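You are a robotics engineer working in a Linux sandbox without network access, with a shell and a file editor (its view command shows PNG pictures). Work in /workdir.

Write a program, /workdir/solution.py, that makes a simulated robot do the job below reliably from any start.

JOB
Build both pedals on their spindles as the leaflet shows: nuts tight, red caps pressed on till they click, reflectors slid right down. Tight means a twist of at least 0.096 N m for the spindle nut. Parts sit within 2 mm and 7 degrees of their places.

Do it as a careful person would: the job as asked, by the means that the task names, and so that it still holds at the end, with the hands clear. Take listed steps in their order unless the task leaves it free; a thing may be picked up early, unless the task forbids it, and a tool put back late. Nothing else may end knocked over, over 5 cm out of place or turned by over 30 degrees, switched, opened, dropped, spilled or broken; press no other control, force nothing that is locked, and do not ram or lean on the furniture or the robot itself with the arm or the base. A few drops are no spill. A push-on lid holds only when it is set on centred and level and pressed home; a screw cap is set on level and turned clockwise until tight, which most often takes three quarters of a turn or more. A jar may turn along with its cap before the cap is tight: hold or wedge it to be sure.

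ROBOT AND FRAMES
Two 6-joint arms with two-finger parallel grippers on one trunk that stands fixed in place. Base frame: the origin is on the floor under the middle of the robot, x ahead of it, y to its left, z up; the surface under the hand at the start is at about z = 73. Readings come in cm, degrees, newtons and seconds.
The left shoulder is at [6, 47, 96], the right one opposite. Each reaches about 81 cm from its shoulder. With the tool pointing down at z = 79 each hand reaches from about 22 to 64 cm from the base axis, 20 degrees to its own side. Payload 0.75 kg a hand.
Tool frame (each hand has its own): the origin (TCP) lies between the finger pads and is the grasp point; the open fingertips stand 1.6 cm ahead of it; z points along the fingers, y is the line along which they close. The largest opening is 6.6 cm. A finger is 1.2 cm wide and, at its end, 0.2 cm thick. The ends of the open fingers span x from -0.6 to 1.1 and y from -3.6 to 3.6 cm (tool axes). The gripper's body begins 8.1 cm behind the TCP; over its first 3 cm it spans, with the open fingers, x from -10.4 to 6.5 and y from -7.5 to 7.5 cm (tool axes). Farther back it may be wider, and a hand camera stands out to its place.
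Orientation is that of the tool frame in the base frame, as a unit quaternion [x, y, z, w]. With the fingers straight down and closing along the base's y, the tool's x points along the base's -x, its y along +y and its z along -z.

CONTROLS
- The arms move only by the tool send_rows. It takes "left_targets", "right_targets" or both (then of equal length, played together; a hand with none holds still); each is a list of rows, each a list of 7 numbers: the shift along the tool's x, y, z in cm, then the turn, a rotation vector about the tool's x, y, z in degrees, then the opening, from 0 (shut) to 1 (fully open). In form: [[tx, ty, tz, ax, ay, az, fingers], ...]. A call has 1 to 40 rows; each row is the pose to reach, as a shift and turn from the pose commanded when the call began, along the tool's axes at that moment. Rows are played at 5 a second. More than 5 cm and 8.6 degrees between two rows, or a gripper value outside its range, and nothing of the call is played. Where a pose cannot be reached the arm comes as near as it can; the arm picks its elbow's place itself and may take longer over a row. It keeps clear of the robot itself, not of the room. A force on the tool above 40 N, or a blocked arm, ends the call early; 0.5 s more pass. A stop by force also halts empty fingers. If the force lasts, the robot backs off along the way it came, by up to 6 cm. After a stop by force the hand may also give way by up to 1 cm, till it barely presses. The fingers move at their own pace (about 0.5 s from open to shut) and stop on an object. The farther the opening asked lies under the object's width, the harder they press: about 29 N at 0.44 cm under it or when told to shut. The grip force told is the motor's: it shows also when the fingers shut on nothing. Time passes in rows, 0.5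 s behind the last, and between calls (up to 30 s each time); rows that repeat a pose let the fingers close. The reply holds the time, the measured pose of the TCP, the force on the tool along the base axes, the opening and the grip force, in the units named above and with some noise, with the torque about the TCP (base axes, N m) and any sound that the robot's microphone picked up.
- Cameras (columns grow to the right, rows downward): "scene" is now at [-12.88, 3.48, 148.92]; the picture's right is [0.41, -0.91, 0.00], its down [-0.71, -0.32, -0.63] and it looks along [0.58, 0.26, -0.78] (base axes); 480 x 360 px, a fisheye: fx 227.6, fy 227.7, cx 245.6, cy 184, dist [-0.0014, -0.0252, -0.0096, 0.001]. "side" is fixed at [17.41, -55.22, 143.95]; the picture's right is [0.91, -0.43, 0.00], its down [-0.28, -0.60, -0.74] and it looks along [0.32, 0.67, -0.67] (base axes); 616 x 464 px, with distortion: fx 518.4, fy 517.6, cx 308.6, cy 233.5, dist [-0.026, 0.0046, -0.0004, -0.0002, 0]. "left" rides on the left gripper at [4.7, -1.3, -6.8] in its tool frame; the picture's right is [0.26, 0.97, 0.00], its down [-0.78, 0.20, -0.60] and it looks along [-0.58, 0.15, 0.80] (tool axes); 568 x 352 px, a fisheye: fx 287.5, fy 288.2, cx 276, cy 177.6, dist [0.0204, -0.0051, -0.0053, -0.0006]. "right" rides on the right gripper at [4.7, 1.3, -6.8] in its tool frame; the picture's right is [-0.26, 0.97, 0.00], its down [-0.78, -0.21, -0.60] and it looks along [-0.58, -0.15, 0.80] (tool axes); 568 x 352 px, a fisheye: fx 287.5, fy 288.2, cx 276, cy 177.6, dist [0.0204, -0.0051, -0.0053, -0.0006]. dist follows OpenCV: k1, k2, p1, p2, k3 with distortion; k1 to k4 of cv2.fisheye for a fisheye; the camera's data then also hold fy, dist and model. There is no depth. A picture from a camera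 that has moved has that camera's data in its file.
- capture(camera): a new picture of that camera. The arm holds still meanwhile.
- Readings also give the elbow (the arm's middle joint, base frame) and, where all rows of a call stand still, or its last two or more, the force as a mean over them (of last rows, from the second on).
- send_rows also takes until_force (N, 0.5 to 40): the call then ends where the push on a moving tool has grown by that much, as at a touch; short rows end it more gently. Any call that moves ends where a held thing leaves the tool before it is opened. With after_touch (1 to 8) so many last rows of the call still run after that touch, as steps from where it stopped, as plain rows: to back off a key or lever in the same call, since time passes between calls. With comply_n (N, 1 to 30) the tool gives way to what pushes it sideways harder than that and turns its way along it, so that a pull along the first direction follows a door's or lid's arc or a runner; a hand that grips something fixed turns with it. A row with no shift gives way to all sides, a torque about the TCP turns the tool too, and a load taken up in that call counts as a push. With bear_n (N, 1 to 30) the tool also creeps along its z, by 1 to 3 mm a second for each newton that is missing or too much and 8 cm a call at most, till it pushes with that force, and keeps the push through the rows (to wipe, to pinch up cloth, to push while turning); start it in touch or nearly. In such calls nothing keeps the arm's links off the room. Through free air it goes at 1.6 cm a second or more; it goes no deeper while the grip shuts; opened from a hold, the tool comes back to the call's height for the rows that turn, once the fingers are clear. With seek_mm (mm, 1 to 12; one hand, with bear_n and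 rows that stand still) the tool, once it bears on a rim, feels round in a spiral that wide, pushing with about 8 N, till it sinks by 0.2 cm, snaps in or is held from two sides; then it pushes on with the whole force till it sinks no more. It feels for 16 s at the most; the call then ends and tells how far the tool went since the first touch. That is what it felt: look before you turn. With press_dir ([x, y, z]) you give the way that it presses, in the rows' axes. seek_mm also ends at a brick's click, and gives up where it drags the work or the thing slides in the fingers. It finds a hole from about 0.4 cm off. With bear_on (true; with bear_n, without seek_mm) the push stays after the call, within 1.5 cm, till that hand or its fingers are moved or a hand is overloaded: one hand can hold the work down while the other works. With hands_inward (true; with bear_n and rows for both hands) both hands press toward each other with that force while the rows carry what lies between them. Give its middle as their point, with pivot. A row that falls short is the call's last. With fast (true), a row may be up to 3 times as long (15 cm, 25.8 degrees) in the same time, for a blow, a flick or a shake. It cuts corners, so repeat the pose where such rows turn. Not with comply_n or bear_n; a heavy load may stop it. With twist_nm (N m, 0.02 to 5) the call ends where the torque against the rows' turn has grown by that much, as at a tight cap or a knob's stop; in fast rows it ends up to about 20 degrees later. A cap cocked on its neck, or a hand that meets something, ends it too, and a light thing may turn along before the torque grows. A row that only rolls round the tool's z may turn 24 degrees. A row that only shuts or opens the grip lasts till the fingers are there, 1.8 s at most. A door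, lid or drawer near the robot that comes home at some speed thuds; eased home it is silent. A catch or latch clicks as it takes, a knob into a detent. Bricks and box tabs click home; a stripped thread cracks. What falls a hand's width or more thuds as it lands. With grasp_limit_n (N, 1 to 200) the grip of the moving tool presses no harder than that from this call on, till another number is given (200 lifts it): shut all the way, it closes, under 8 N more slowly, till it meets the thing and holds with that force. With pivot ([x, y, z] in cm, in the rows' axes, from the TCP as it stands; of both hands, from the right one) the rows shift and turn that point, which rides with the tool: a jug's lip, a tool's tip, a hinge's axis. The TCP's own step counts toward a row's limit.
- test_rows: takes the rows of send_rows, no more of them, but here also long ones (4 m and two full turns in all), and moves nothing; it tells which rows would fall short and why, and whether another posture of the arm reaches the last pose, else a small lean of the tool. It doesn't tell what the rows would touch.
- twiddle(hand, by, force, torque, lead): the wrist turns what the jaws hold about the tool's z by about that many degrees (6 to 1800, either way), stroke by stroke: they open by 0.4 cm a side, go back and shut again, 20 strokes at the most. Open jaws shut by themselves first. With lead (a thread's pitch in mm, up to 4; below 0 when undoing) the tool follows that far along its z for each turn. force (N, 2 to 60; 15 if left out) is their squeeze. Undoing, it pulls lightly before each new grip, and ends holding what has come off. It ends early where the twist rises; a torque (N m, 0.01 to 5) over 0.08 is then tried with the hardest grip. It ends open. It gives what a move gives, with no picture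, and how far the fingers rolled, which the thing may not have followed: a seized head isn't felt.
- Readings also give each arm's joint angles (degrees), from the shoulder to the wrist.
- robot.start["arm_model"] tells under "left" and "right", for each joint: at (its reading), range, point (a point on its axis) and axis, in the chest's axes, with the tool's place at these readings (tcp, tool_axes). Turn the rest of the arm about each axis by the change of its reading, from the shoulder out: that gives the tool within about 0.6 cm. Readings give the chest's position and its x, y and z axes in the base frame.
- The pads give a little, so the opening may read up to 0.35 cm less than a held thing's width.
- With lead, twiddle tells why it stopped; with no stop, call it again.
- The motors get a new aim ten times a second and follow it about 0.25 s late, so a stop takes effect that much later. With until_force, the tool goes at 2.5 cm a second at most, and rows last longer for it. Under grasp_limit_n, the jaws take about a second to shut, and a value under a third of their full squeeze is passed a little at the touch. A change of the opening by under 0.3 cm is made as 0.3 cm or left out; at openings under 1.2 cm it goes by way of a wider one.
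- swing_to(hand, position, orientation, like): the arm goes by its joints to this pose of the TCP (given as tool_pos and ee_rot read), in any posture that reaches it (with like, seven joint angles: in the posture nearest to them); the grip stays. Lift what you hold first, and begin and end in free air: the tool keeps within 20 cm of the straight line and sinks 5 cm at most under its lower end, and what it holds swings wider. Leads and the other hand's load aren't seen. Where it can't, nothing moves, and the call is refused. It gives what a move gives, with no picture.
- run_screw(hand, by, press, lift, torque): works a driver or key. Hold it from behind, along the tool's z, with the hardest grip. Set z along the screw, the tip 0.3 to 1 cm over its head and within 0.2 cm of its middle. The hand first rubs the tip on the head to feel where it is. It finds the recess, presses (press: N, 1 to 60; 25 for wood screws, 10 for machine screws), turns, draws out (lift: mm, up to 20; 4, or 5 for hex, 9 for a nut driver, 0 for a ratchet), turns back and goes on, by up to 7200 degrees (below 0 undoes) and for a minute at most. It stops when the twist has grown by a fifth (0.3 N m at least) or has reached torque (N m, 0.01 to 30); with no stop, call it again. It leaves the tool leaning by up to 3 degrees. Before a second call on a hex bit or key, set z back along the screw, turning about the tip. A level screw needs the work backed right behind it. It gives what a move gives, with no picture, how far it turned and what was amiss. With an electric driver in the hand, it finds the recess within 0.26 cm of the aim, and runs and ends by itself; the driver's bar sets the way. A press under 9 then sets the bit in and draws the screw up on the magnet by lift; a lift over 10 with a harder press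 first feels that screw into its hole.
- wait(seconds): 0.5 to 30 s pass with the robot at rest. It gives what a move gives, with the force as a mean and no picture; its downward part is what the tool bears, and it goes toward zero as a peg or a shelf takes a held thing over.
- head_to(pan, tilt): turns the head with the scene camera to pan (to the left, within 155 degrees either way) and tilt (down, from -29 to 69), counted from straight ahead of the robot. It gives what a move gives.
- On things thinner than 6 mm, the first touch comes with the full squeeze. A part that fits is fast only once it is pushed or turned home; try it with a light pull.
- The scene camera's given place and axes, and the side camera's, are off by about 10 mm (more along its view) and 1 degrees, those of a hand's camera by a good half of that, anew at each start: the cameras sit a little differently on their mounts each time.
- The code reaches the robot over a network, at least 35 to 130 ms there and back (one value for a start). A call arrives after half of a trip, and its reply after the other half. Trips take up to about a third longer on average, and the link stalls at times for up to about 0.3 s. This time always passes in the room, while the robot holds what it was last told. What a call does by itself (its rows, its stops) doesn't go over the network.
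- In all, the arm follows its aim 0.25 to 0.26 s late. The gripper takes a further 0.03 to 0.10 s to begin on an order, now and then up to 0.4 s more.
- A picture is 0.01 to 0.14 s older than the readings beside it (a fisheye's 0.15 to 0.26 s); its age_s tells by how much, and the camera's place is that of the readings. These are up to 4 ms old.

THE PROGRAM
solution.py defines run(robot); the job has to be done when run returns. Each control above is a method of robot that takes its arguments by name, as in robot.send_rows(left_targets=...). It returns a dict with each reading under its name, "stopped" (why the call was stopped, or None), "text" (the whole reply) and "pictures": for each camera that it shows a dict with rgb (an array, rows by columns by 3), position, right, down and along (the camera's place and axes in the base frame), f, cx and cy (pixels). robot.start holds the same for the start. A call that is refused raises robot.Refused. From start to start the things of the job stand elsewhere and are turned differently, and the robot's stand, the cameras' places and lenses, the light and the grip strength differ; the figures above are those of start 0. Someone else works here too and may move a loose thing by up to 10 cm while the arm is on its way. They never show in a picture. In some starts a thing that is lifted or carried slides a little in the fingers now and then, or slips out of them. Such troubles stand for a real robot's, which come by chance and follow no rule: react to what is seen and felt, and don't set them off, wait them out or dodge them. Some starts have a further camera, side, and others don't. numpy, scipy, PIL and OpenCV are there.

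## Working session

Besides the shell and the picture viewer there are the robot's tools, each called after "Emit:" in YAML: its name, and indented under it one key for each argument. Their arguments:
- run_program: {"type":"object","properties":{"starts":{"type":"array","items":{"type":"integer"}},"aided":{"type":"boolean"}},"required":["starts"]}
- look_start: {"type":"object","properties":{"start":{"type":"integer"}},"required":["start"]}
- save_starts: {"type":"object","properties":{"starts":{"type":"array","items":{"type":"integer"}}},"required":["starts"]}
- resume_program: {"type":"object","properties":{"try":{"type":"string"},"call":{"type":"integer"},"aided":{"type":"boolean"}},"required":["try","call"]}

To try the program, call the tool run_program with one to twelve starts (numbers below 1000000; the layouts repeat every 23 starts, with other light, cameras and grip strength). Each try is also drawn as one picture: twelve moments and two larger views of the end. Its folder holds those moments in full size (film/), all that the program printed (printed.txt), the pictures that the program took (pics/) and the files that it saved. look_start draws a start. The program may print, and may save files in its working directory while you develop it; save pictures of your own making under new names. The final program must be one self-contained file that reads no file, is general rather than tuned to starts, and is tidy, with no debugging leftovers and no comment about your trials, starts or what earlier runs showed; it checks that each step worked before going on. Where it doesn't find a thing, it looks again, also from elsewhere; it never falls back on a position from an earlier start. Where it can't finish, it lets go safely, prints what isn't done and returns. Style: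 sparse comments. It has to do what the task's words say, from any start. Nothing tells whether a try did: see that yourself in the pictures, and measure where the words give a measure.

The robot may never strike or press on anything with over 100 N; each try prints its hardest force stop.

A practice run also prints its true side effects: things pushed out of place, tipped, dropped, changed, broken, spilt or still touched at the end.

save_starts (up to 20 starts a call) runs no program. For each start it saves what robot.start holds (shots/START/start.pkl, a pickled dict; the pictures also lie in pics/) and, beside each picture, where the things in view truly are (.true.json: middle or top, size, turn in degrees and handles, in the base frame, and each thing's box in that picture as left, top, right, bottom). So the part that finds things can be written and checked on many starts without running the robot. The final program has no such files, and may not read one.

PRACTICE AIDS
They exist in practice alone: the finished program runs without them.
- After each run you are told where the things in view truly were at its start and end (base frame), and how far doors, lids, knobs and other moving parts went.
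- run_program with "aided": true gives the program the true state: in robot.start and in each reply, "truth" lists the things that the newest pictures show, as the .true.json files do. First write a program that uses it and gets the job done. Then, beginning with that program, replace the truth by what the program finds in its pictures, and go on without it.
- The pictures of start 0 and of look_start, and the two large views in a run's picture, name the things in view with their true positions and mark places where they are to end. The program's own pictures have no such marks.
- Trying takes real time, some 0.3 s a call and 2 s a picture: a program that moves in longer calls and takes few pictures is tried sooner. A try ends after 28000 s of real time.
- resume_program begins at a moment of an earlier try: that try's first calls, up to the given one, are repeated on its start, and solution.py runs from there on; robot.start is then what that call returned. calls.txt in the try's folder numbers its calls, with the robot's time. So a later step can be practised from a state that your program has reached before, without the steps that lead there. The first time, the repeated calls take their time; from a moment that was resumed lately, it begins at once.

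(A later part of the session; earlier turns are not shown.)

```bash
cd /workdir; cat src/h_find.py src/i_bench.py
```

```text
def coloured(view, kind):
    """The pixels that have the colour of this kind of thing."""
    red, yellow, light = np.moveaxis(view.tone - view.tint, -1, 0)
    if kind == "cap":
        return red - yellow > 0.5
    if kind == "reflector":
        return (red > 0.75) & (yellow > 0.65)
    if kind == "nut":
        return ndimage.binary_fill_holes((yellow - 0.9 * red > 0.19) & (yellow > 0.42) & (red < 0.72))
    if kind == "bearing":
        return (yellow < 0.03) & (red < 0.1)
    if kind == "holder":
        return (red < -0.1) & (yellow > 0.05)
    if kind == "board":
        return (red > 0.17) & (red < 0.75) & (yellow > 0.27)
    return (light < 2.28) & (red > -0.02) & (red < 0.36) & (yellow < 0.29)


def seen_through(view, uv, things):
    return cast(things, view.pose[:3, 3], view.rays(uv) @ view.pose[:3, :3].T)


def grid(xs, ys):
    return np.stack(np.meshgrid(xs, ys, indexing="ij"), -1).reshape(-1, 2)


def board_pose(view):
    """The board's pose from its outline in a wide view, or None."""
    xs, ys = np.arange(25, 90, 0.4), np.arange(-60, 60, 0.4)
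    xy = grid(xs, ys)
    uv = view.project(np.c_[xy, np.full(len(xy), TABLE + 1.2)])
    ij = np.clip(np.round(uv), 0, view.size - 1).astype(int)
    wood = (coloured(view, "board")[ij[:, 1], ij[:, 0]] & view.shows(uv)).reshape(len(xs), -1)
    labels, count = ndimage.label(ndimage.binary_opening(wood, iterations=3))
    if count:
        points = xy[labels.ravel() == 1 + np.argmax(np.bincount(labels.ravel())[1:])]
        corners = cv2.boxPoints(cv2.minAreaRect(points.astype(np.float32)))
        short, long = sorted(np.diff(corners[:3], axis=0), key=norm)
        if abs(norm(short) - 2 * BOARD.half[0]) < 5 and abs(norm(long) - 2 * BOARD.half[1]) < 5:
            R = rz(wrap(heading(long) + 90, 180))
            return pose(np.r_[corners.mean(0), TABLE + 0.6] - R @ BOARD.centre, R)


def resting_turns(kind, uneven):
    """The ways in which a part may lie, the upright ones first."""
    if kind == "holder":
        return [rz(a) for a in range(-40, 41, 10)]
    if kind in ("body", "reflector"):
        lying = [rx(90), rx(-90)] if kind == "body" else [ry(90), rx(90)]
        return [rz(a) @ R for R in [np.eye(3)] + lying for a in range(0, 180, 15)]
    return [np.eye(3)] + [rz(a) @ ry(tilt) for tilt in ((28, 52, 90) if uneven else (90,))
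                          for a in range(0, 180 if tilt == 90 else 360, 30)]


class Window:
    """The pixels of a view around a place, for comparing a part's silhouette with its colour."""

    def __init__(self, view, kind, place, others):
        self.view, self.middle = view, view.project(place)
        half = 1.5 * MODELS[kind].radius * view.f[0] / norm(place - view.pose[:3, 3]) + 4
        line = np.arange(-int(half), half, int(half / 18) + 1)
        uv = np.round(self.middle) + grid(line, line)
        uv = uv[view.shows(uv, 0)].astype(int)
        self.depth, stuff, which = seen_through(view, uv, others)
        plain = (stuff != STUFF["none"]) & np.array([t.kind != kind for t in others] + [True])[which]
        self.uv, self.depth, self.stuff = uv[plain], self.depth[plain], stuff[plain]
        self.rays = view.rays(self.uv) @ view.pose[:3, :3].T
        self.mask = coloured(view, kind)[self.uv[:, 1], self.uv[:, 0]]

    def compare(self, thing):
        """Overlap, union and the level shift that would bring the silhouette onto the colour."""
        depth, stuff, _ = cast([thing], self.view.pose[:3, 3], self.rays)
        shown = (depth < np.minimum(self.depth + 0.3, 200)) & (stuff != STUFF["shine"])
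        known = ~shown | (stuff != STUFF["none"])
        shift = np.zeros(3)
        if np.any(shown & known) and self.mask.any():
            centres = np.array([self.uv[shown & known].mean(0), self.uv[self.mask].mean(0)])
            shift = np.diff(self.view.at_height(centres, thing.middle[2]), axis=0)[0]
        return np.r_[np.sum(shown & self.mask & known), np.sum((shown | self.mask) & known), shift]


def overlap(windows, thing):
    counts = np.array([window.compare(thing) for window in windows])
    shares = counts[:, :2] / np.maximum(counts[:, 1:2], 40)
    return shares[:, 0].sum() / max(shares[:, 1].sum(), 0.3), shares[:, 1] @ counts[:, 2:] / max(shares[:, 1].sum(), 0.3)


def refine(thing, views, others, spread):
    """Fits a thing's edges in several views. Returns the share of them that agree."""
    guess, x = thing.state, np.zeros(6)
    A = carried(pose(R=guess[:3, :3]))
    for span in (7, 5, 3, 3):
        matches = [m for m in (Match(view, thing, others + [thing]) for view in views) if len(m.points)]
        if not matches:
            return 0
        for m in matches:
            m.search(span)
        x, _ = solve(np.vstack([m.slopes for m in matches]), np.concatenate([m.misses for m in matches]), 0.3,
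                     A @ np.diag(np.square(spread)) @ A.T, x, span)
        thing.state = guess @ step(x)
    return np.average([m.support() for m in matches], weights=[len(m.points) for m in matches])


def hollow(cap, views, end):
    """How much darker the cap's inner wall looks than its rim, if that end (0 or 1) is the open one."""
    a = np.arange(0, 360, 10) * DEG
    ring, outward = np.c_[np.cos(a), np.sin(a), 0 * a], 2 * end - 1
    darker = []
    for view in views:
        sight = unit(apply(inv(cap.pose), view.pose[:3, 3]) - cap.model.middle)
        if 0.3 < outward * sight[2] < 0.985:
            far = ring[ring @ unit(sight * [1, 1, 0]) < -0.5]
            points = [radius * far + (0, 0, 2.1 * end - outward * depth) for radius, depth in ((1.22, 0), (1.1, 0.5))]
            uv = view.project(apply(cap.pose, points))
            if view.shows(uv).all():
                rim, wall = np.log(cv2.remap(view.rgb[..., 0], uv.astype(np.float32), None, cv2.INTER_LINEAR) + 5)
                darker.append(np.median(rim - wall))
    return np.median(darker) if darker else None


AT_REST = (0.3, 0.3, 0.02, 0.1, 0.1, 6)
ASKEW = (0.3, 0.3, 0.2, 6, 6, 6)


class Bench(Filter):
    """What stands where, kept up to date from the pictures."""

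    def __init__(self, robot):
        super().__init__()
        self.robot, self.arms = robot, [Arm(robot, name) for name in ("left", "right")]
        for arm in self.arms:
            self.add(arm, ARM_SPREAD)
            self.add(arm.camera, np.zeros(6))
        self.things, self.lost = [], []
        self.board = self.holder = self.surroundings = None

    def new(self, kind, parent, state, spread):
        thing = self.add(Thing(kind, state, parent), spread)
        self.things.append(thing)
        return thing

    def scene(self, arm=None):
        """All that may hide something from this arm's camera, or be in its way."""
        return self.things + [self.surroundings] + [Thing("hand", a.pose) for a in self.arms if a is not arm]

    def ground(self, points):
        """The height of the table, the board or the holder's plate under these points."""
        z = np.full(len(points), TABLE)
        for thing, shape in ((self.board, BOARD), (self.holder, PLATE)):
            if thing in self.things:
                over = np.all(np.abs(apply(inv(thing.pose), points) - shape.centre)[:, :2] < shape.half[:2], 1)
                z[over] = thing.at[2] + shape.centre[2] + shape.half[2]
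        return z

    def levels(self, place, radius):
        """The heights that the ground has around a place, the lowest first."""
        return np.unique(self.ground(place + radius * np.array([rz(a)[0] for a in range(0, 360, 30)])))

    def put(self, thing, M, spread):
        """Takes a loose thing to lie at M."""
        if thing.kind in TWO_ENDED and M[2, 2] < 0:
            M = M @ thing.model.end_for_end
        points = apply(M, thing.model.points)
        M = up(M, max(self.ground(points).min() - points[:, 2].min(), 0) * (thing is not self.holder))
        self.place(thing, self.board, inv(self.board.pose) @ M, spread)
        if thing in self.lost:
            self.lost.remove(thing)
            self.things.append(thing)

    def lose(self, thing):
        if thing in self.things:
            self.things.remove(thing)
            self.lost.append(thing)

    def snap(self, arm):
        if np.abs(arm.command - arm.q - arm.lead.mean(0)).max() > 0.2:
            arm.rest()
        view = View(self.robot.capture(camera=arm.name)["pictures"][arm.name], arm.camera)
        arm.q = arm.ik(view.told @ inv(arm.lens), arm.q)
        return view

    def calibrate(self, arm):
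        """Finds the camera's true place on the tool."""
        shots = []
        for width in (OPENING, 3.2):
            arm.jaws(width)
            shots.append((self.snap(arm), arm.width))
        arm.camera.state, cover, support = fit_mount(shots, arm.lens)
        self.cover[arm.camera.slot, arm.camera.slot] = cover + np.diag([1e-3] * 3 + [0] * 3)
        return support > 0.7

    def look(self, arm):
        """Takes a picture and fits all that it shows; view.support tells how well each thing agrees."""
        view = self.snap(arm)
        self.fade(arm)
        if arm.held:
            self.loosen(arm.held, (0.06, 0, 0.06, 0, 0.3, 0), arm.pose @ pose(FINGERTIP))
        view.hidden = finger_mask(view, arm.camera.state, arm.width)
        scene = self.scene(arm)
        firm = [t for t in self.things if t.parent is not arm and self.own_doubt(t) < 0.12 or t is self.board]
        view.support = self.lock_on(view, firm, scene) if not arm.locked else self.try_fit(view, firm, scene, 0)
        arm.locked = bool(view.support)
        if not arm.locked:
            return view
        for thing in self.things:
            if thing not in firm:
                view.support.update(self.try_fit(view, [thing], scene, 0))
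            if view.support.get(thing, 1) < (0.85 if thing is arm.held else GOOD) and thing.kind != "board":
                self.refit(view, thing, scene)
        uv = grid(np.arange(5, view.size[0], 16), np.arange(5, view.size[1], 16))
        uv = uv[view.shows(uv) & (seen_through(view, uv, scene)[1] == STUFF["wood"])]
        if len(uv) > 30:
            arm.tint = np.median(view.tone[uv[:, 1], uv[:, 0]], 0) - TONES[STUFF["wood"]]
        view.tint, view.on_board = arm.tint, inv(self.board.pose) @ view.pose
        if not any(thing.kind == "body" for thing in self.lost):
            for thing in self.loose():
                if view.support.get(thing, 1) < GOOD and self.vanished(view, thing):
                    self.lose(thing)
                    self.recover([view])
        return view

    def loose(self, kind=None):
        return [t for t in self.things if t.parent in (self.board, None) and t.kind in SEAT and kind in (None, t.kind)]

    def vanished(self, view, thing):
        """Whether the thing's place looks just like what lies around it."""
        others = [other for other in self.scene(view.camera.parent) if other is not thing]
        window = Window(view, thing.kind, thing.middle, others)
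        shown = cast([thing], view.pose[:3, 3], window.rays)[0] < np.minimum(window.depth + 0.3, 200)
        if shown.sum() < 30 or norm((window.middle - view.c) / view.f) > 0.85:
            return False
        tones, plain = view.tone[window.uv[:, 1], window.uv[:, 0]], 0
        for stuff in np.intersect1d(window.stuff[shown], window.stuff[~shown]):
            around = np.median(tones[~shown & (window.stuff == stuff)], 0)
            plain += np.sum(norm(tones[shown & (window.stuff == stuff)] - around) < 0.15)
        return plain > shown.sum() * (0.88 if thing.kind in ("nut", "bearing") else 0.5)

    def agrees(self, view, thing):
        """Whether the view's edges or colours bear out where the thing is taken to be, as far as it shows that."""
        if thing.kind == "bearing":
            return view.support.get(thing, 1) > 0.6
        others = [other for other in self.scene(view.camera.parent) if other is not thing]
        both, either = Window(view, thing.kind, thing.middle, others).compare(thing)[:2]
        return view.support.get(thing, 0) > 0.35 or both > 0.45 * either - 10

    def own_doubt(self, thing):
        return np.sqrt(np.trace(self.cover[thing.slot, thing.slot][:3, :3]))

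    def refit(self, view, thing, scene):
        """Tries the ways in which a thing may have moved unnoticed, and keeps one that agrees clearly better."""
        if thing.parent in self.arms:
            spread, frame = np.array([0.25, 0.02, 0.25, 0.5, 6, 0.5]), thing.parent.pose
        elif thing.parent in (None, self.board):
            spread, frame = np.array([0.5, 0.5, 0.01, 0.1, 0.1, 4]), None
        else:
            spread, frame = np.array([0.05, 0.05, 0.4, 1, 1, 8]), None
        state, before, ways = thing.state, view.support[thing], [(1, 0)]
        if before < GOOD and thing.kind == "body" and thing not in self.loose():
            ways += [(1, turn) for turn in sorted(range(-84, 85, 12), key=abs)[1:]]
        if before < GOOD and thing.parent in self.arms:
            ways.append((2.5, 0))
        for scale, turn in ways:
            thing.state = state @ pose(R=rz(turn))
            doubts = [(scale * spread, frame), ((0, 0, 0, 0, 0, 6 * (thing.kind == "body")), thing.pose)]
            support = self.try_fit(view, [thing], scene, max(0.6, before + 0.12), doubts)
            if support:
                return view.support.update(support)
        thing.state = state

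    def try_fit(self, view, things, scene, least, doubts=(), start=None):
        """A fit that is taken back unless it reaches this support."""
        states, cover = [node.state for node in self.nodes], self.cover.copy()
        for doubt in doubts:
            self.loosen(things[0], *doubt)
        matches = self.fit(view, things, scene, start)
        agreeing = sum(m.support() * len(m.points) for m in matches)
        if least and agreeing < max(least * sum(len(m.points) for m in matches), 12):
            self.move(states, np.zeros(len(cover)))
            self.cover, view.pose = cover, view.camera.pose
            return {}
        return {m.thing: m.support() for m in matches}

    def lock_on(self, view, things, scene):
        """The first fit for an arm, from several guesses at its errors."""
        random = np.random.default_rng(0)
        for attempt in range(12):
            start = random.multivariate_normal(np.zeros(len(self.cover)), self.cover, check_valid="ignore")
            support = self.try_fit(view, things, scene, 0.65, start=start * min(attempt, 1))
            if support:
                return support
        return {}

    def strays(self, view, kind):
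        """Places where the view shows this kind's colour and no known thing explains it."""
        model = MODELS[kind]
        labels, count = ndimage.label(ndimage.binary_closing(coloured(view, kind), iterations=2) & ~view.hidden)
        scene, places = self.scene(view.camera.parent), []
        for label in np.flatnonzero(np.bincount(labels.ravel()) >= 14)[1:]:
            uv = np.argwhere(labels == label)[:, ::-1]
            every = len(uv) // 300 + 1
            uv = uv[::every]
            _, stuff, which = seen_through(view, uv, scene)
            uv = uv[(stuff != STUFF["none"]) & np.array([t.kind != kind for t in scene] + [True])[which]]
            if len(uv) < 0.5 * len(stuff) and kind != "body" or len(uv) * every < 14:
                continue
            height = min(model.middle[2], 3.2) if kind != "holder" else 1.4
            place = view.at_height(uv.mean(0), TABLE + 1.2 + height)
            place = view.at_height(uv.mean(0), self.ground(place[None])[0] + height)
            area = len(uv) * every * (norm(place - view.pose[:3, 3]) / view.f[0]) ** 2
            size = np.sort(model.high - model.low)
            x, y, _ = apply(inv(self.board.pose), place)
            if 0.2 * size[0] * size[1] < area < 3 * size[1] * size[2] and -33 < x < 15 and abs(y) < 42:
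                places.append((area, place))
        return [place for _, place in sorted(places, key=lambda p: -p[0])]

    def on_ground(self, kind, place):
        """The poses in which a part may lie near a place, each with its spread."""
        model, levels = MODELS[kind], self.levels(place, MODELS[kind].radius + 0.3)
        for level in levels:
            for R in resting_turns(kind, level < levels[-1]):
                M = pose(place - R @ model.middle, R)
                M[2, 3] = level - np.min(model.points @ R[2])
                yield M, ASKEW if level < levels[-1] and R[2, 2] < 0.99 else AT_REST

    def perch(self, part):
        """The frame of the spindle or slot next to a part, or None."""
        if part.kind == "reflector":
            bodies = [t for t in self.things if t.kind == "body" and t.parent is self.holder]
            frames = [up(body.pose, -SEAT["body"]) @ pose((s * SLOT_X, 0, 0)) for body in bodies for s in (1, -1)]
        else:
            frames = [self.holder.pose @ pose((0, s * SPINDLE_Y, 0)) for s in (1, -1) if part.kind in SEAT]
        near = [M for M in frames if norm((M[:3, 3] - part.middle)[:2]) < 7 and part.middle[2] > M[2, 3] + 4]
        return min(near, key=lambda M: norm(M[:3, 3] - part.middle), default=None)

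    def on_perch(self, kind, frame):
        """The poses in which a part may sit or lean on a spindle or in a slot."""
        rises = {"body": (0, 1.4, 2.6), "reflector": (0, 1.2, 2.4, 3.6)}.get(kind, (0, 0.7, 1.4))
        for rise, turn in itertools.product(rises, range(0, 180, 15) if kind == "body" else [0]):
            yield frame @ pose((0, 0, SEAT[kind] + rise), rz(turn)), (0.1, 0.1, 0.3, 2, 2, 6)
        if kind not in ("body", "reflector"):
            for turn, tilt in itertools.product(range(0, 360, 30), (25, 50, 75)):
                yield frame @ pose(TIP * EZ, rz(turn) @ ry(tilt)) @ pose(-0.3 * EZ), ASKEW

    def identify(self, kind, place, guesses, views):
        """Of the guesses at a part near this place, the one that agrees best with the views: score, pose, spread."""
        others, tries = self.things + [self.surroundings], []
        views = sorted((v for v in views if v.shows(v.project(place), 8)), key=lambda v: norm(v.pose[:3, 3] - place))
        windows = [w for w in (Window(view, kind, place, others) for view in views[:7]) if w.mask.sum() > 5]
        windows = [w for w in windows if w.mask.mean() > 0.65 * np.median([w.mask.mean() for w in windows])][:4]
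        views = [window.view for window in windows]
        for M, spread in guesses if windows else ():
            thing, shift = Thing(kind, M), np.zeros(3)
            for _ in range(3 if spread[0] > 0.1 else 1):
                thing.state = pose(shift) @ thing.state
                score, shift = overlap(windows, thing)
            tries.append((score + 0.06 * (thing.axis[2] > 0.99), thing, spread))
        best = 0, None, None
        for _, thing, spread in sorted(tries, key=lambda t: -t[0])[:6]:
            bonus = 0.04 * (thing.axis[2] > 0.99)
            support = refine(thing, views, others, np.multiply(spread, 2))
            points = apply(thing.pose, thing.model.points)
            sunk = -min(t.model.distance(apply(inv(t.pose), points)).min() for t in (self.board, self.holder))
            score = 0.6 * overlap(windows, thing)[0] + 0.4 * support + bonus - 0.2 * np.clip(sunk - 0.2, 0, 0.5)
            if score > best[0]:
                best = score, thing, spread
        score, thing, spread = best
        if thing and kind == "cap":
            top, foot = hollow(thing, views, 1), hollow(thing, views, 0)
            if (0.2 if top is None else top) > (0.2 if foot is None else foot):
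                thing.state = thing.state @ thing.model.end_for_end
        return score, thing and thing.state, spread

    def recover(self, views):
        """Looks for the lost things in these views."""
        views = [view for view in views if view.support]
        for view in views:
            view.pose = self.board.pose @ view.on_board
        for part in list(self.lost):
            frame = self.perch(part)
            if frame is not None:
                place = apply(frame, (0, 0, min(SEAT[part.kind] + 1 + part.model.middle[2], TIP)))
                score, M, spread = self.identify(part.kind, place, self.on_perch(part.kind, frame), views)
                if score > 0.6 and norm((apply(M, part.model.middle) - place)[:2]) < 1.2:
                    self.put(part, M, spread)
        for kind in dict.fromkeys(thing.kind for thing in self.lost):
            tried = []
            for view in views:
                for place in self.strays(view, kind):
                    lost = [thing for thing in self.lost if thing.kind == kind]
                    if lost and all(norm(place - other) > 1.2 for other in tried):
                        tried.append(place)
                        score, M, spread = self.identify(kind, place, self.on_ground(kind, place), views)
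                        if score > 0.55:
                            self.put(min(lost, key=lambda thing: norm(thing.at - place)), M, spread)
```

```bash
cd /workdir; cat src/j_plan.py src/k_hands.py
```

```text
# How high over a part's foot the fingertips pinch it, how wide it is there, and how hard it is squeezed.
GRIP = {"body": (6.0, 2.5, 200), "bearing": (0.0, 1.9, 200), "nut": (0.25, 1.76, 200), "cap": (1.0, 2.6, 15),
        "reflector": (4.2, 0.55, 200)}
# Other heights that will do to get a part out of an awkward place.
SPARE_GRIPS = {"body": [3.2, 4.2], "bearing": [0.15], "nut": [0.4], "cap": [0.55, 1.5], "reflector": [2.8, 4.9]}
DRAW = 14
CORNERS = np.array([[-0.17, 0, 1.6], [0.83, 0, 1.6]])


@functools.lru_cache(None)
def hand_points(width):
    """Points on the gripper (tool axes) and the room that each one needs."""
    rows = []
    for back in np.r_[0, 0.4, 0.9, np.arange(1.5, 8.4, 0.75)]:
        xs = np.linspace(-0.17 - 0.36 * back, 0.83 + 0.2 * back, int(3 + 0.7 * back))
        ys = width / 2 + np.array([0.1 * back, min(0.22 + 0.44 * back, 3.1)])
        rows += [(x, s * y, 1.6 - back, min(0.15 * back, 0.6)) for x in xs for y in ys for s in (1, -1)]
    rows += itertools.product((-3, -1.5, 0, 1.5, 3), np.arange(-7, 7.1, 1.4), (-8.5, -11), [1.2])
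    rows += [(x, y, z, 1.1) for x, z in ((-4.5, -8.7), (-6, -8.7), (-7.5, -8.7), (-9, -9.2), (-10, -9.8), (-9, -12.5),
                                         (4.7, -7.2), (6, -7.4), (6, -9.5)) for y in (-2.2, -0.7, 0.7, 2.2)]
    rows += [(0, 0, z, 4.5) for z in (-14, -17, -20)]
    return np.array(rows)


def clearance(points, room, things):
    least = min(np.min(points[:, 2] - TABLE - room), 3)
    for thing in things:
        M, model = thing.pose, thing.model
        local = (points - M[:3, 3]) @ M[:3, :3]
        close = np.maximum(model.low - local, local - model.high).max(1) < room + least
        if close.any():
            least = min(least, np.min(model.distance(local[close]) - room[close]))
    return least


def hand_room(M, width, things, held=None, caution=1.0):
    """How far the hand at M, with what it holds, stays clear of these things."""
    points = hand_points(round(width, 1))
    if held:
        points = np.vstack([points, np.pad(apply(held.state, held.model.points), ((0, 0), (0, 1)))])
    return clearance(apply(M, points[:, :3]), caution * points[:, 3], things)


def effort(arm, M, rise=0):
    """How awkward a pose is, or the one that lies so much higher; inf out of reach."""
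    worst = 0
    for height in {0, rise}:
        q = arm.joints(up(M, height))
        if q is None:
            return np.inf
        worst = max(worst, (max(75 - q[2], 0) / 28) ** 2 + (max(38 - q[4], 0) / 16) ** 2
                    + (max(abs(q[5]) - 160, 0) / 12) ** 2 + (q[3] / 110) ** 2)
    return worst + (max(angle(M[:3, :3] @ arm.lens[:3, 2], -EZ) - 45, 0) / 25) ** 2


def best_clear(options, things, widths, rises, limit=np.inf, caution=1.0):
    """Of (cost, tool pose, ...) options, the cheapest at which the hand has room, also on its way down."""
    best = None
    for cost, M, *rest in sorted(options, key=lambda option: option[0])[:80]:
        for rise, width in itertools.product(rises, widths):
            if cost < limit:
                room = hand_room(up(M, rise), width, things, caution=caution)
                cost += 2 * max(0.25 - room, 0) if room > 0 else np.inf
        if cost < limit:
            limit, best = cost, (cost, M, *rest)
    return best


def pinch(height, azimuth, tilt, flip):
    """The tool's pose in a part's frame, with the fingers' lowest corner on its axis at this height."""
    R = aim(azimuth, tilt, flip)
    corner = R @ (FINGERTIP - 0.5 * np.clip(R[2, 0] / 0.4, -1, 1) * EX)
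    deeper = np.clip(tilt - 70, 0, 20) / 60
    return pose((-corner[0], -corner[1], height - np.min(CORNERS @ R[2])), R) @ pose(deeper * EZ)


def breadth(kind, grip):
    """A part's width between the jaws, given its pose in the tool."""
    return 2 * MODELS[kind].high[1] if kind == "reflector" and abs(grip[1, 1]) > 0.7 else GRIP[kind][1]


def radial(arm, point):
    return heading(point - arm.shoulder)


def station(arm, x, y, z, turn, tilt):
    """A pose on the arm's own side, with the camera looking down."""
    point = np.array([x, arm.side * y, z])
    return pose(point, aim(radial(arm, point) - arm.side * turn, tilt, True))


def raised(arm, M, height):
    """A pose like M at this height or above, drawn in toward the shoulder as far as reach asks."""
    M = up(M, max(height - M[2, 3], 0))
    inward = pose(rz(radial(arm, M[:3, 3])) @ (-0.7, 0, 0))
    for _ in range(25):
        if arm.joints(M, 0) is not None:
            return M
        M = inward @ M


class Planner(Bench):
    """Chooses ways, viewpoints, grips and places."""

    def others(self, part=None):
        return [thing for thing in self.things if thing is not part] + [self.surroundings]

    def route(self, arm, goal):
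        """Three legs of readings: up, across and down, no higher than is needed."""
        things = [thing for thing in self.scene(arm) if thing is not arm.held]
        width = arm.width if arm.held else max(arm.width, arm.opening)

        def room(path):
            return min(hand_room(arm.tool(q), width, things, arm.held) for q in path)

        if arm.joints(goal, 0) is None:
            raise Failed("a place is out of reach")
        tight, best = min(room([arm.q, arm.joints(goal, 0)]) - 0.15, 0.4), (-0.8, None)
        for height in (0, 80, 83, 86, 89, 92, 96, 101):
            A, B = raised(arm, arm.pose, height), raised(arm, goal, height)
            if A is None or B is None:
                continue
            rising, sinking = arm.line(arm.pose, A), arm.line(B, goal)
            if rising and sinking:
                across = [rising[-1]] + arm.between(rising[-1], arm.joints(B, 0), 2)
                margin = min(room(across) - 1.3, room(rising + sinking) - tight)
                if margin > best[0]:
                    best = margin, [rising, across[-1:], sinking]
                if margin >= 0:
                    break
        if not best[1]:
            raise Failed("there is no free way for the hand")
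        return best[1]

    def vantages(self, arm, place, distance, count, slant):
        """Tool poses that show a place from different sides, about so far from straight above."""
        options, chosen, things = [], [], self.others(arm.held)
        for turn, tilt, flip in itertools.product(range(-100, 101, 25), (0, 15, 35, 50), (True, False)):
            R = aim(radial(arm, place) + turn, tilt, flip)
            M = pose(place - distance * R[:, 2], R)
            eye = apply(M, arm.lens[:3, 3])
            options.append((effort(arm, M) + ((angle(eye - place, EZ) - slant) / 15) ** 2, M, eye))
        for cost, M, eye in sorted(options, key=lambda option: option[0]):
            if cost < 7 and all(angle(eye - place, other - place) > 35 for _, other in chosen):
                in_sight = cast(things, eye, unit(place - eye)[None])[0][0] > norm(place - eye) - 4.5
                if len(chosen) < count and in_sight and hand_room(M, arm.opening, things) > 1:
                    chosen.append((M, eye))
        return [M for M, _ in chosen]

    def grasps(self, part, any_grip):
        """Ways to hold a part: the pose that it is taken to have, and (cost, tool pose) options that hold it alike."""
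        flat, liked, ends = part.kind == "reflector", 30 * (part.kind == "body"), (np.eye(4), part.model.end_for_end)
        heights = [GRIP[part.kind][0]] + (SPARE_GRIPS[part.kind] if any_grip else [])
        tilts = sorted(range(0, 111, 10) if any_grip else range(0, 71, 5), key=lambda tilt: abs(tilt - liked))
        for height, tilt, flip, end in itertools.product(heights, tilts, (True, False), ends):
            frame, options = part.pose @ end, []
            for azimuth in range(0, 360, 90 if flat else 10):
                lengthwise = abs(wrap(azimuth, 180)) > 20
                M = frame @ pinch(height + 0.22 * (part.kind == "body" and lengthwise), azimuth, tilt, flip)
                if abs(M[2, 1]) < (0.3 if flat or any_grip and abs(part.axis[2]) < 0.5 else 0.1) and M[2, 2] < -0.3:
                    corners = apply(M, CORNERS)
                    lift = max(np.max(self.ground(corners) + 0.16 - corners[:, 2]), 0)
                    cost = ((tilt - liked) / 25) ** 2 + {"body": lengthwise, "reflector": 4 - 4 * lengthwise}.get(part.kind, 0)
                    if lift < 0.9:
                        options.append((cost + 2 * lift, up(M, lift)))
            for group in [[option] for option in options] if flat else [options]:
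                yield frame if part.kind in TWO_ENDED else part.pose, group

    def placing(self, arm, part, grip, goals, rise, limit=np.inf):
        """Of (cost, goal) options, the best for a part held in this grip: cost, tool pose, goal."""
        poses = [(cost, goal.pose @ inv(grip), goal) for cost, goal in goals]
        options = [(cost + effort(arm, M, rise), M, goal) for cost, M, goal in poses if M[2, 2] < -0.3 and cost < limit]
        return best_clear(options, self.others(part), [breadth(part.kind, grip) + 1], (0, 2), limit)

    def transfer(self, part, goals, rise, limit=np.inf, any_grip=False):
        """The best arm and grip for taking a part to one of goals(grip): arm, tool pose, part's pose, opening."""
        best = None
        for arm in sorted(self.arms, key=lambda arm: norm(part.at - arm.shoulder)):
            for frame, options in self.grasps(part, any_grip):
                options = [(cost + effort(arm, M, 2.5), M) for cost, M in options if cost < limit]
                for gap in (1.8, 0.9) if options else ():
                    width = breadth(part.kind, inv(options[0][1]) @ frame)
                    taking = best_clear(options, self.others(), (width + gap, width + 0.5), (0, 1.5, 3.5),
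                                        limit - (1.8 - gap), 0.4 if any_grip else 1)
                    if taking:
                        cost, grip = taking[0] + 1.8 - gap, inv(taking[1]) @ frame
                        leaving = self.placing(arm, part, grip, goals(grip), rise, limit - cost)
                        if leaving:
                            limit, best = cost + leaving[0], (arm, taking[1], frame, width + gap)
                        break
        return best

    def free_spots(self, part, side):
        """Level, empty places near the robot, the best for the arm of this side first."""
        things, spots = [thing for thing in self.others(part) if thing is not self.board], []
        reach, taken = norm(part.model.high[:2]), Thing("holder", self.workplace())
        for x, y in grid(np.arange(32, 51, 2.5), np.arange(-36, 37, 3)):
            levels = self.levels(np.array([x, y, 0]), reach + 1.2)
            point = np.array([x, y, levels[0] + 1.2])
            room = min(thing.model.distance(apply(inv(thing.pose), point[None]))[0] for thing in things + [taken])
            if len(levels) == 1 and room > reach + 3:
                spots.append((norm(point[:2] - (40, 22 * side)) / 12 + 0.4 * max(reach + 6 - room, 0), point - 1.2 * EZ))
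        return sorted(spots, key=lambda spot: spot[0])

    def workplace(self):
        """Where the holder stands while the pedals are built: as near as the board allows."""
        M = self.board.pose @ pose((-DRAW, 0, 0))
        return pose((0, -M[1, 3], 0)) @ M

    def resting(self, part, spots, lying, grip):
        """(cost, goal) options for setting a part down; upright, or also on its side."""
        level = rz(90 - heading(grip[1]))
        tilts = [(0, 0)] + [(t, 1.5) for t in (20, -20) if part.kind in ("nut", "bearing")]
        goals = []
        for tilt, extra in tilts + [(t, 8) for t in (90, -90) if lying]:
            R = ry(tilt) @ level
            lowest = min(np.min(part.model.points @ R[2]), np.min(apply(inv(grip), CORNERS) @ R[2]) - 0.14)
            for (cost, point), azimuth in itertools.product(spots, range(0, 360, 20)):
                foot = point - rz(azimuth) @ R @ part.model.middle * [1, 1, 0] - EZ * lowest
                goals.append((cost + extra, Thing(part.kind, pose(foot, rz(azimuth) @ R))))
        return goals


PARK = (30, 32, 100, 25, 10)
SURVEY = [(50, 8, 96, -20, 30), (58, 16, 96, -20, 30), (58, 36, 96, -20, 30), (42, 32, 96, -20, 40), (42, 8, 96, 40, 30)]
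# Where a part is tried next when it catches on its way down.
PECKS = [(0, 0), (0, 0)] + [r * rz(a)[:2, 0] for r, turn in ((0.08, 0), (0.15, 30))
                            for a in turn + np.array([0, 180, 60, 240, 120, 300])]


class Hands(Planner):
    """Moves, finds, picks up and sets down."""

    def travel(self, arm, goal):
        for path, speed in zip(self.route(arm, goal), (2.5, 4, 2)):
            if np.abs(path[-1] - arm.q).max() > 0.6:
                arm.follow(path, speed)
        arm.sync()

    def park(self, arm):
        if norm(arm.pose[:3, 3] - station(arm, *PARK)[:3, 3]) > 3:
            self.travel(arm, station(arm, *PARK))

    def use(self, arm):
        """Clears the room for this arm."""
        for other in self.arms:
            if other is not arm:
                self.park(other)
        return arm

    def views(self, arm, poses):
        views = []
        for M in poses:
            self.travel(self.use(arm), M)
            views.append(self.look(arm))
        return views

    def views_of(self, place, distance, count, slant=30):
        for arm in sorted(self.arms, key=lambda arm: norm(place - arm.shoulder)):
            arm.opening = max(arm.opening, 4)
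            poses = self.vantages(arm, place, distance, count, slant)
            if poses:
                return self.views(arm, poses)
        return []

    def survey(self, arm, shift=0):
        arm.opening = OPENING
        return self.views(arm, [station(arm, x - shift, y + shift, *rest) for x, y, *rest in SURVEY])

    def search(self, part):
        """Looks for a lost part where it was last, then everywhere."""
        place, perch = part.middle * [1, 1, 0] + EZ * (TABLE + 2), self.perch(part)
        rounds = [] if perch is None else [(apply(perch, TIP * EZ), 7.5, 3), (apply(perch, TIP * EZ), 6, 5, 60)]
        for looks in rounds + [(place, 15, 2), (place, 12, 3, 55)]:
            if part in self.lost:
                self.recover(self.views_of(*looks))
        for shift, arm in itertools.product((0, 5), sorted(self.arms, key=lambda arm: norm(place - arm.shoulder))):
            if part in self.lost:
                self.recover(self.survey(arm, shift))
        if part in self.lost:
            raise Failed(f"a {part.kind} is nowhere to be seen")

    def examine(self, part):
        """Looks closely at a part whose way of lying is in doubt."""
        if part.kind == "cap" or part.axis[2] < 0.99 or len(self.levels(part.at, 1.6)) > 1 and part.kind == "nut":
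            place = part.middle
            self.lose(part)
            self.recover(self.views_of(place, 7.5, 3))
            if part in self.lost:
                self.search(part)

    def confirm(self, arm, part):
        """Takes a look and makes sure that the part still lies as it did."""
        before = part.pose
        view = self.look(arm)
        turned = norm(rotvec(part.pose[:3, :3] @ before[:3, :3].T)) > 15
        if part in self.lost or norm(part.at - before[:3, 3]) > 1.5 or turned:
            raise Failed(f"a {part.kind} has been moved")
        if not self.agrees(view, part):
            self.lose(part)
            raise Failed(f"a {part.kind} does not lie as it seemed to")

    def pick(self, part, arm, M, frame, opening):
        """Closes the tool at M on a part that lies at frame, and lifts it."""
        if frame[:3, 2] @ part.axis < 0:
            self.place(part, self.board, inv(self.board.pose) @ frame, ASKEW)
        grip = inv(M) @ frame
        over = max(np.max(apply(frame, part.model.points)[:, 2]) - np.min(apply(M, CORNERS)[:, 2]), 1.1)
        self.use(arm).opening = opening
        self.travel(arm, raised(arm, M, M[2, 3] + over + 2.2))
        self.confirm(arm, part)
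        arm.slide(up(part.pose @ inv(grip), over + 0.7))
        self.confirm(arm, part)
        arm.settle(up(part.pose @ inv(grip), over + 0.4), FINGERTIP, 0.1, 0.3, 4)
        for rise in np.arange(over, 0.2, -0.4):
            arm.nudge(up(part.pose @ inv(grip), rise), FINGERTIP)
        self.confirm(arm, part)
        if arm.settle(part.pose @ inv(grip), FINGERTIP, 0.08, 0.1, 9) > 0.35:
            raise Failed(f"the fingers do not get down to a {part.kind}")
        arm.jaws(0, grasp_limit_n=GRIP[part.kind][2])
        if abs(arm.width + 0.15 - breadth(part.kind, grip)) > 0.35:
            self.lose(part)
            raise Failed(f"the grip on a {part.kind} is not right")
        self.attach(arm, part)
        arm.slide(up(arm.pose, 2.5))
        self.check_grip(arm)

    def attach(self, arm, part):
        """The jaws have drawn the part to their middle and squared it up."""
        state = inv(arm.pose) @ part.pose
        point = apply(state, apply(inv(state), FINGERTIP - 0.3 * EZ) * EZ)
        closing = np.round(state[1, :3]) if part.kind == "reflector" else state[1, :3] * [1, 1, 0]
        squared = pose(point * [1, 0, 1], swing(state[:3, :3] @ closing, EY)) @ pose(-point) @ state
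        self.place(part, arm, squared, (0, 0, 0, 0, 0, 3 * (part.kind == "body")))
        self.loosen(part, (0.1, 0.02, 0.08, 0.5, 1.5, 0.5), arm.pose @ pose(point))
        arm.held = part

    def check_grip(self, arm):
        part = arm.held
        if arm.width < 0.25:
            raise Failed(f"a {part.kind} has slipped out")
        if not self.agrees(self.look(arm), part):
            raise Failed(f"a {part.kind} has shifted in the fingers")

    def release(self, arm, parent, state, spread):
        """Lets go of the part, which then sits at this pose on its new parent, and rises clear of it."""
        part = arm.held
        over = np.max(apply(part.pose, part.model.points)[:, 2]) - np.min(apply(arm.pose, CORNERS)[:, 2])
        arm.jaws(arm.width + 1.2)
        arm.held = None
        self.place(part, parent, state, spread)
        arm.slide(up(arm.pose, over + 1.5))

    def sink(self, arm, goal, floor, offset=(0, 0)):
        """Lowers the held part toward a goal under a light push. Returns its last places, counted from the goal."""
        part = arm.held
        path = [part.at - goal.at]
        while path[-1][2] > floor and (len(path) < 4 or path[-4][2] - path[-1][2] > 0.07):
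            target = pose((*offset, path[-1][2] - 0.25)) @ goal.pose @ inv(part.state)
            arm.nudge(target, part.state[:3, 3], np.zeros(6))
            path.append(part.at - goal.at)
        return np.array(path[-3:])

    def hover(self, arm, goal, height, offset=(0, 0), tries=8):
        part = arm.held
        arm.settle(pose((*offset, height)) @ goal.pose @ inv(part.state), part.state[:3, 3], 0.05, 0.15, tries)

    def carry(self, arm, goals, rise):
        """Brings the held part over the best of the goals, and returns that one."""
        part = arm.held
        plan = self.placing(arm, part, part.state, goals, rise)
        if not plan:
            raise Failed(f"a {part.kind} is held the wrong way")
        self.travel(arm, up(plan[1], rise))
        self.check_grip(arm)
        return plan[2]

    def set_down(self, arm, goals):
        part = arm.held
        goal = self.carry(arm, goals, 2.5)
        arm.slide(up(goal.pose @ inv(part.state), 0.35))
        self.sink(arm, goal, -0.05)
        M = pose(goal.at, swing(goal.axis, EZ) @ goal.pose[:3, :3]) if goal.axis[2] > 0.5 else goal.pose
        M[2, 3] = self.ground(goal.middle[None])[0] - np.min(part.model.points @ M[2, :3])
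        self.release(arm, self.board, inv(self.board.pose) @ M, AT_REST)
        self.look(arm)

    def restage(self, part, side):
        """Moves a part to a free place where the arm of this side can take it, and rights it as far as one grip can."""
        spots, inverted = self.free_spots(part, side), part.axis[2] < -0.5
        for some, any_grip in ((spots[:4], False), (spots[4:60:6], False), (spots[:30:5], True)):
            goals = functools.partial(self.resting, part, some, inverted or any_grip)
            plan = self.transfer(part, goals, 2.5, any_grip=any_grip)
            if plan:
                self.pick(part, *plan)
                return self.set_down(plan[0], goals(part.state))
        raise Failed(f"a {part.kind} lies where no hand can take it")

    def fetch(self, part, side, goals, rise):
        """Takes a part so that it can go to one of the goals. Returns the arm that holds it."""
        for turn in range(4):
            if part in self.lost:
                self.search(part)
            self.examine(part)
            plan = self.transfer(part, lambda grip: goals, rise, 8 + 3 * turn)
            if plan:
                self.pick(part, *plan)
                return plan[0]
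            self.restage(part, side)
        raise Failed(f"there is no good grip on a {part.kind}")

    def insert(self, arm, goals, entry, enough):
        """Brings the held part over a goal, and down from the entry's height till it is there or near enough."""
        part = arm.held
        goal = self.carry(arm, goals, entry + 1)
        for height in (entry + 0.5, entry + 0.25):
            self.hover(arm, goal, height)
            self.check_grip(arm)
        # Where the way in is too short to be felt, it is the centring that tells.
        height, misses, shallow = entry, 0, entry < 0.3
        while misses < len(PECKS):
            offset = PECKS[0 if shallow else misses]
            self.hover(arm, goal, height + 0.25, offset, 6)
            path = self.sink(arm, goal, 0.05, offset)
            before, height = height, path[-1, 2]
            if height < enough or shallow and min(path[:, 2] + 2 * norm(path[:, :2])) < 0.3 + 0.03 * misses:
                return goal
            if height < before - 0.5 or misses % 4 == 1 or shallow:
                self.hover(arm, goal, height + 0.3, tries=3)
                self.check_grip(arm)
            misses = 0 if height < before - 0.5 else misses + 1
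        raise Failed(f"a {part.kind} does not go down")

    def make_safe(self):
        """After trouble: sets down what is held, notes what has fallen, and opens the hands."""
        for arm in self.arms:
            for first in (0, 6, 18):
                with contextlib.suppress(Failed):
                    arm.rest(4)
                    if arm.held and arm.width > 0.25:
                        spots = self.free_spots(arm.held, arm.side)[first:first + 12]
                        self.set_down(arm, self.resting(arm.held, spots, True, arm.held.state))
                    break
            if arm.held:
                part, arm.held = arm.held, None
                self.put(part, part.pose, AT_REST)
                self.lose(part)
            if not arm.opening:
                with contextlib.suppress(Failed):
                    arm.jaws(arm.width + 1.2)
```

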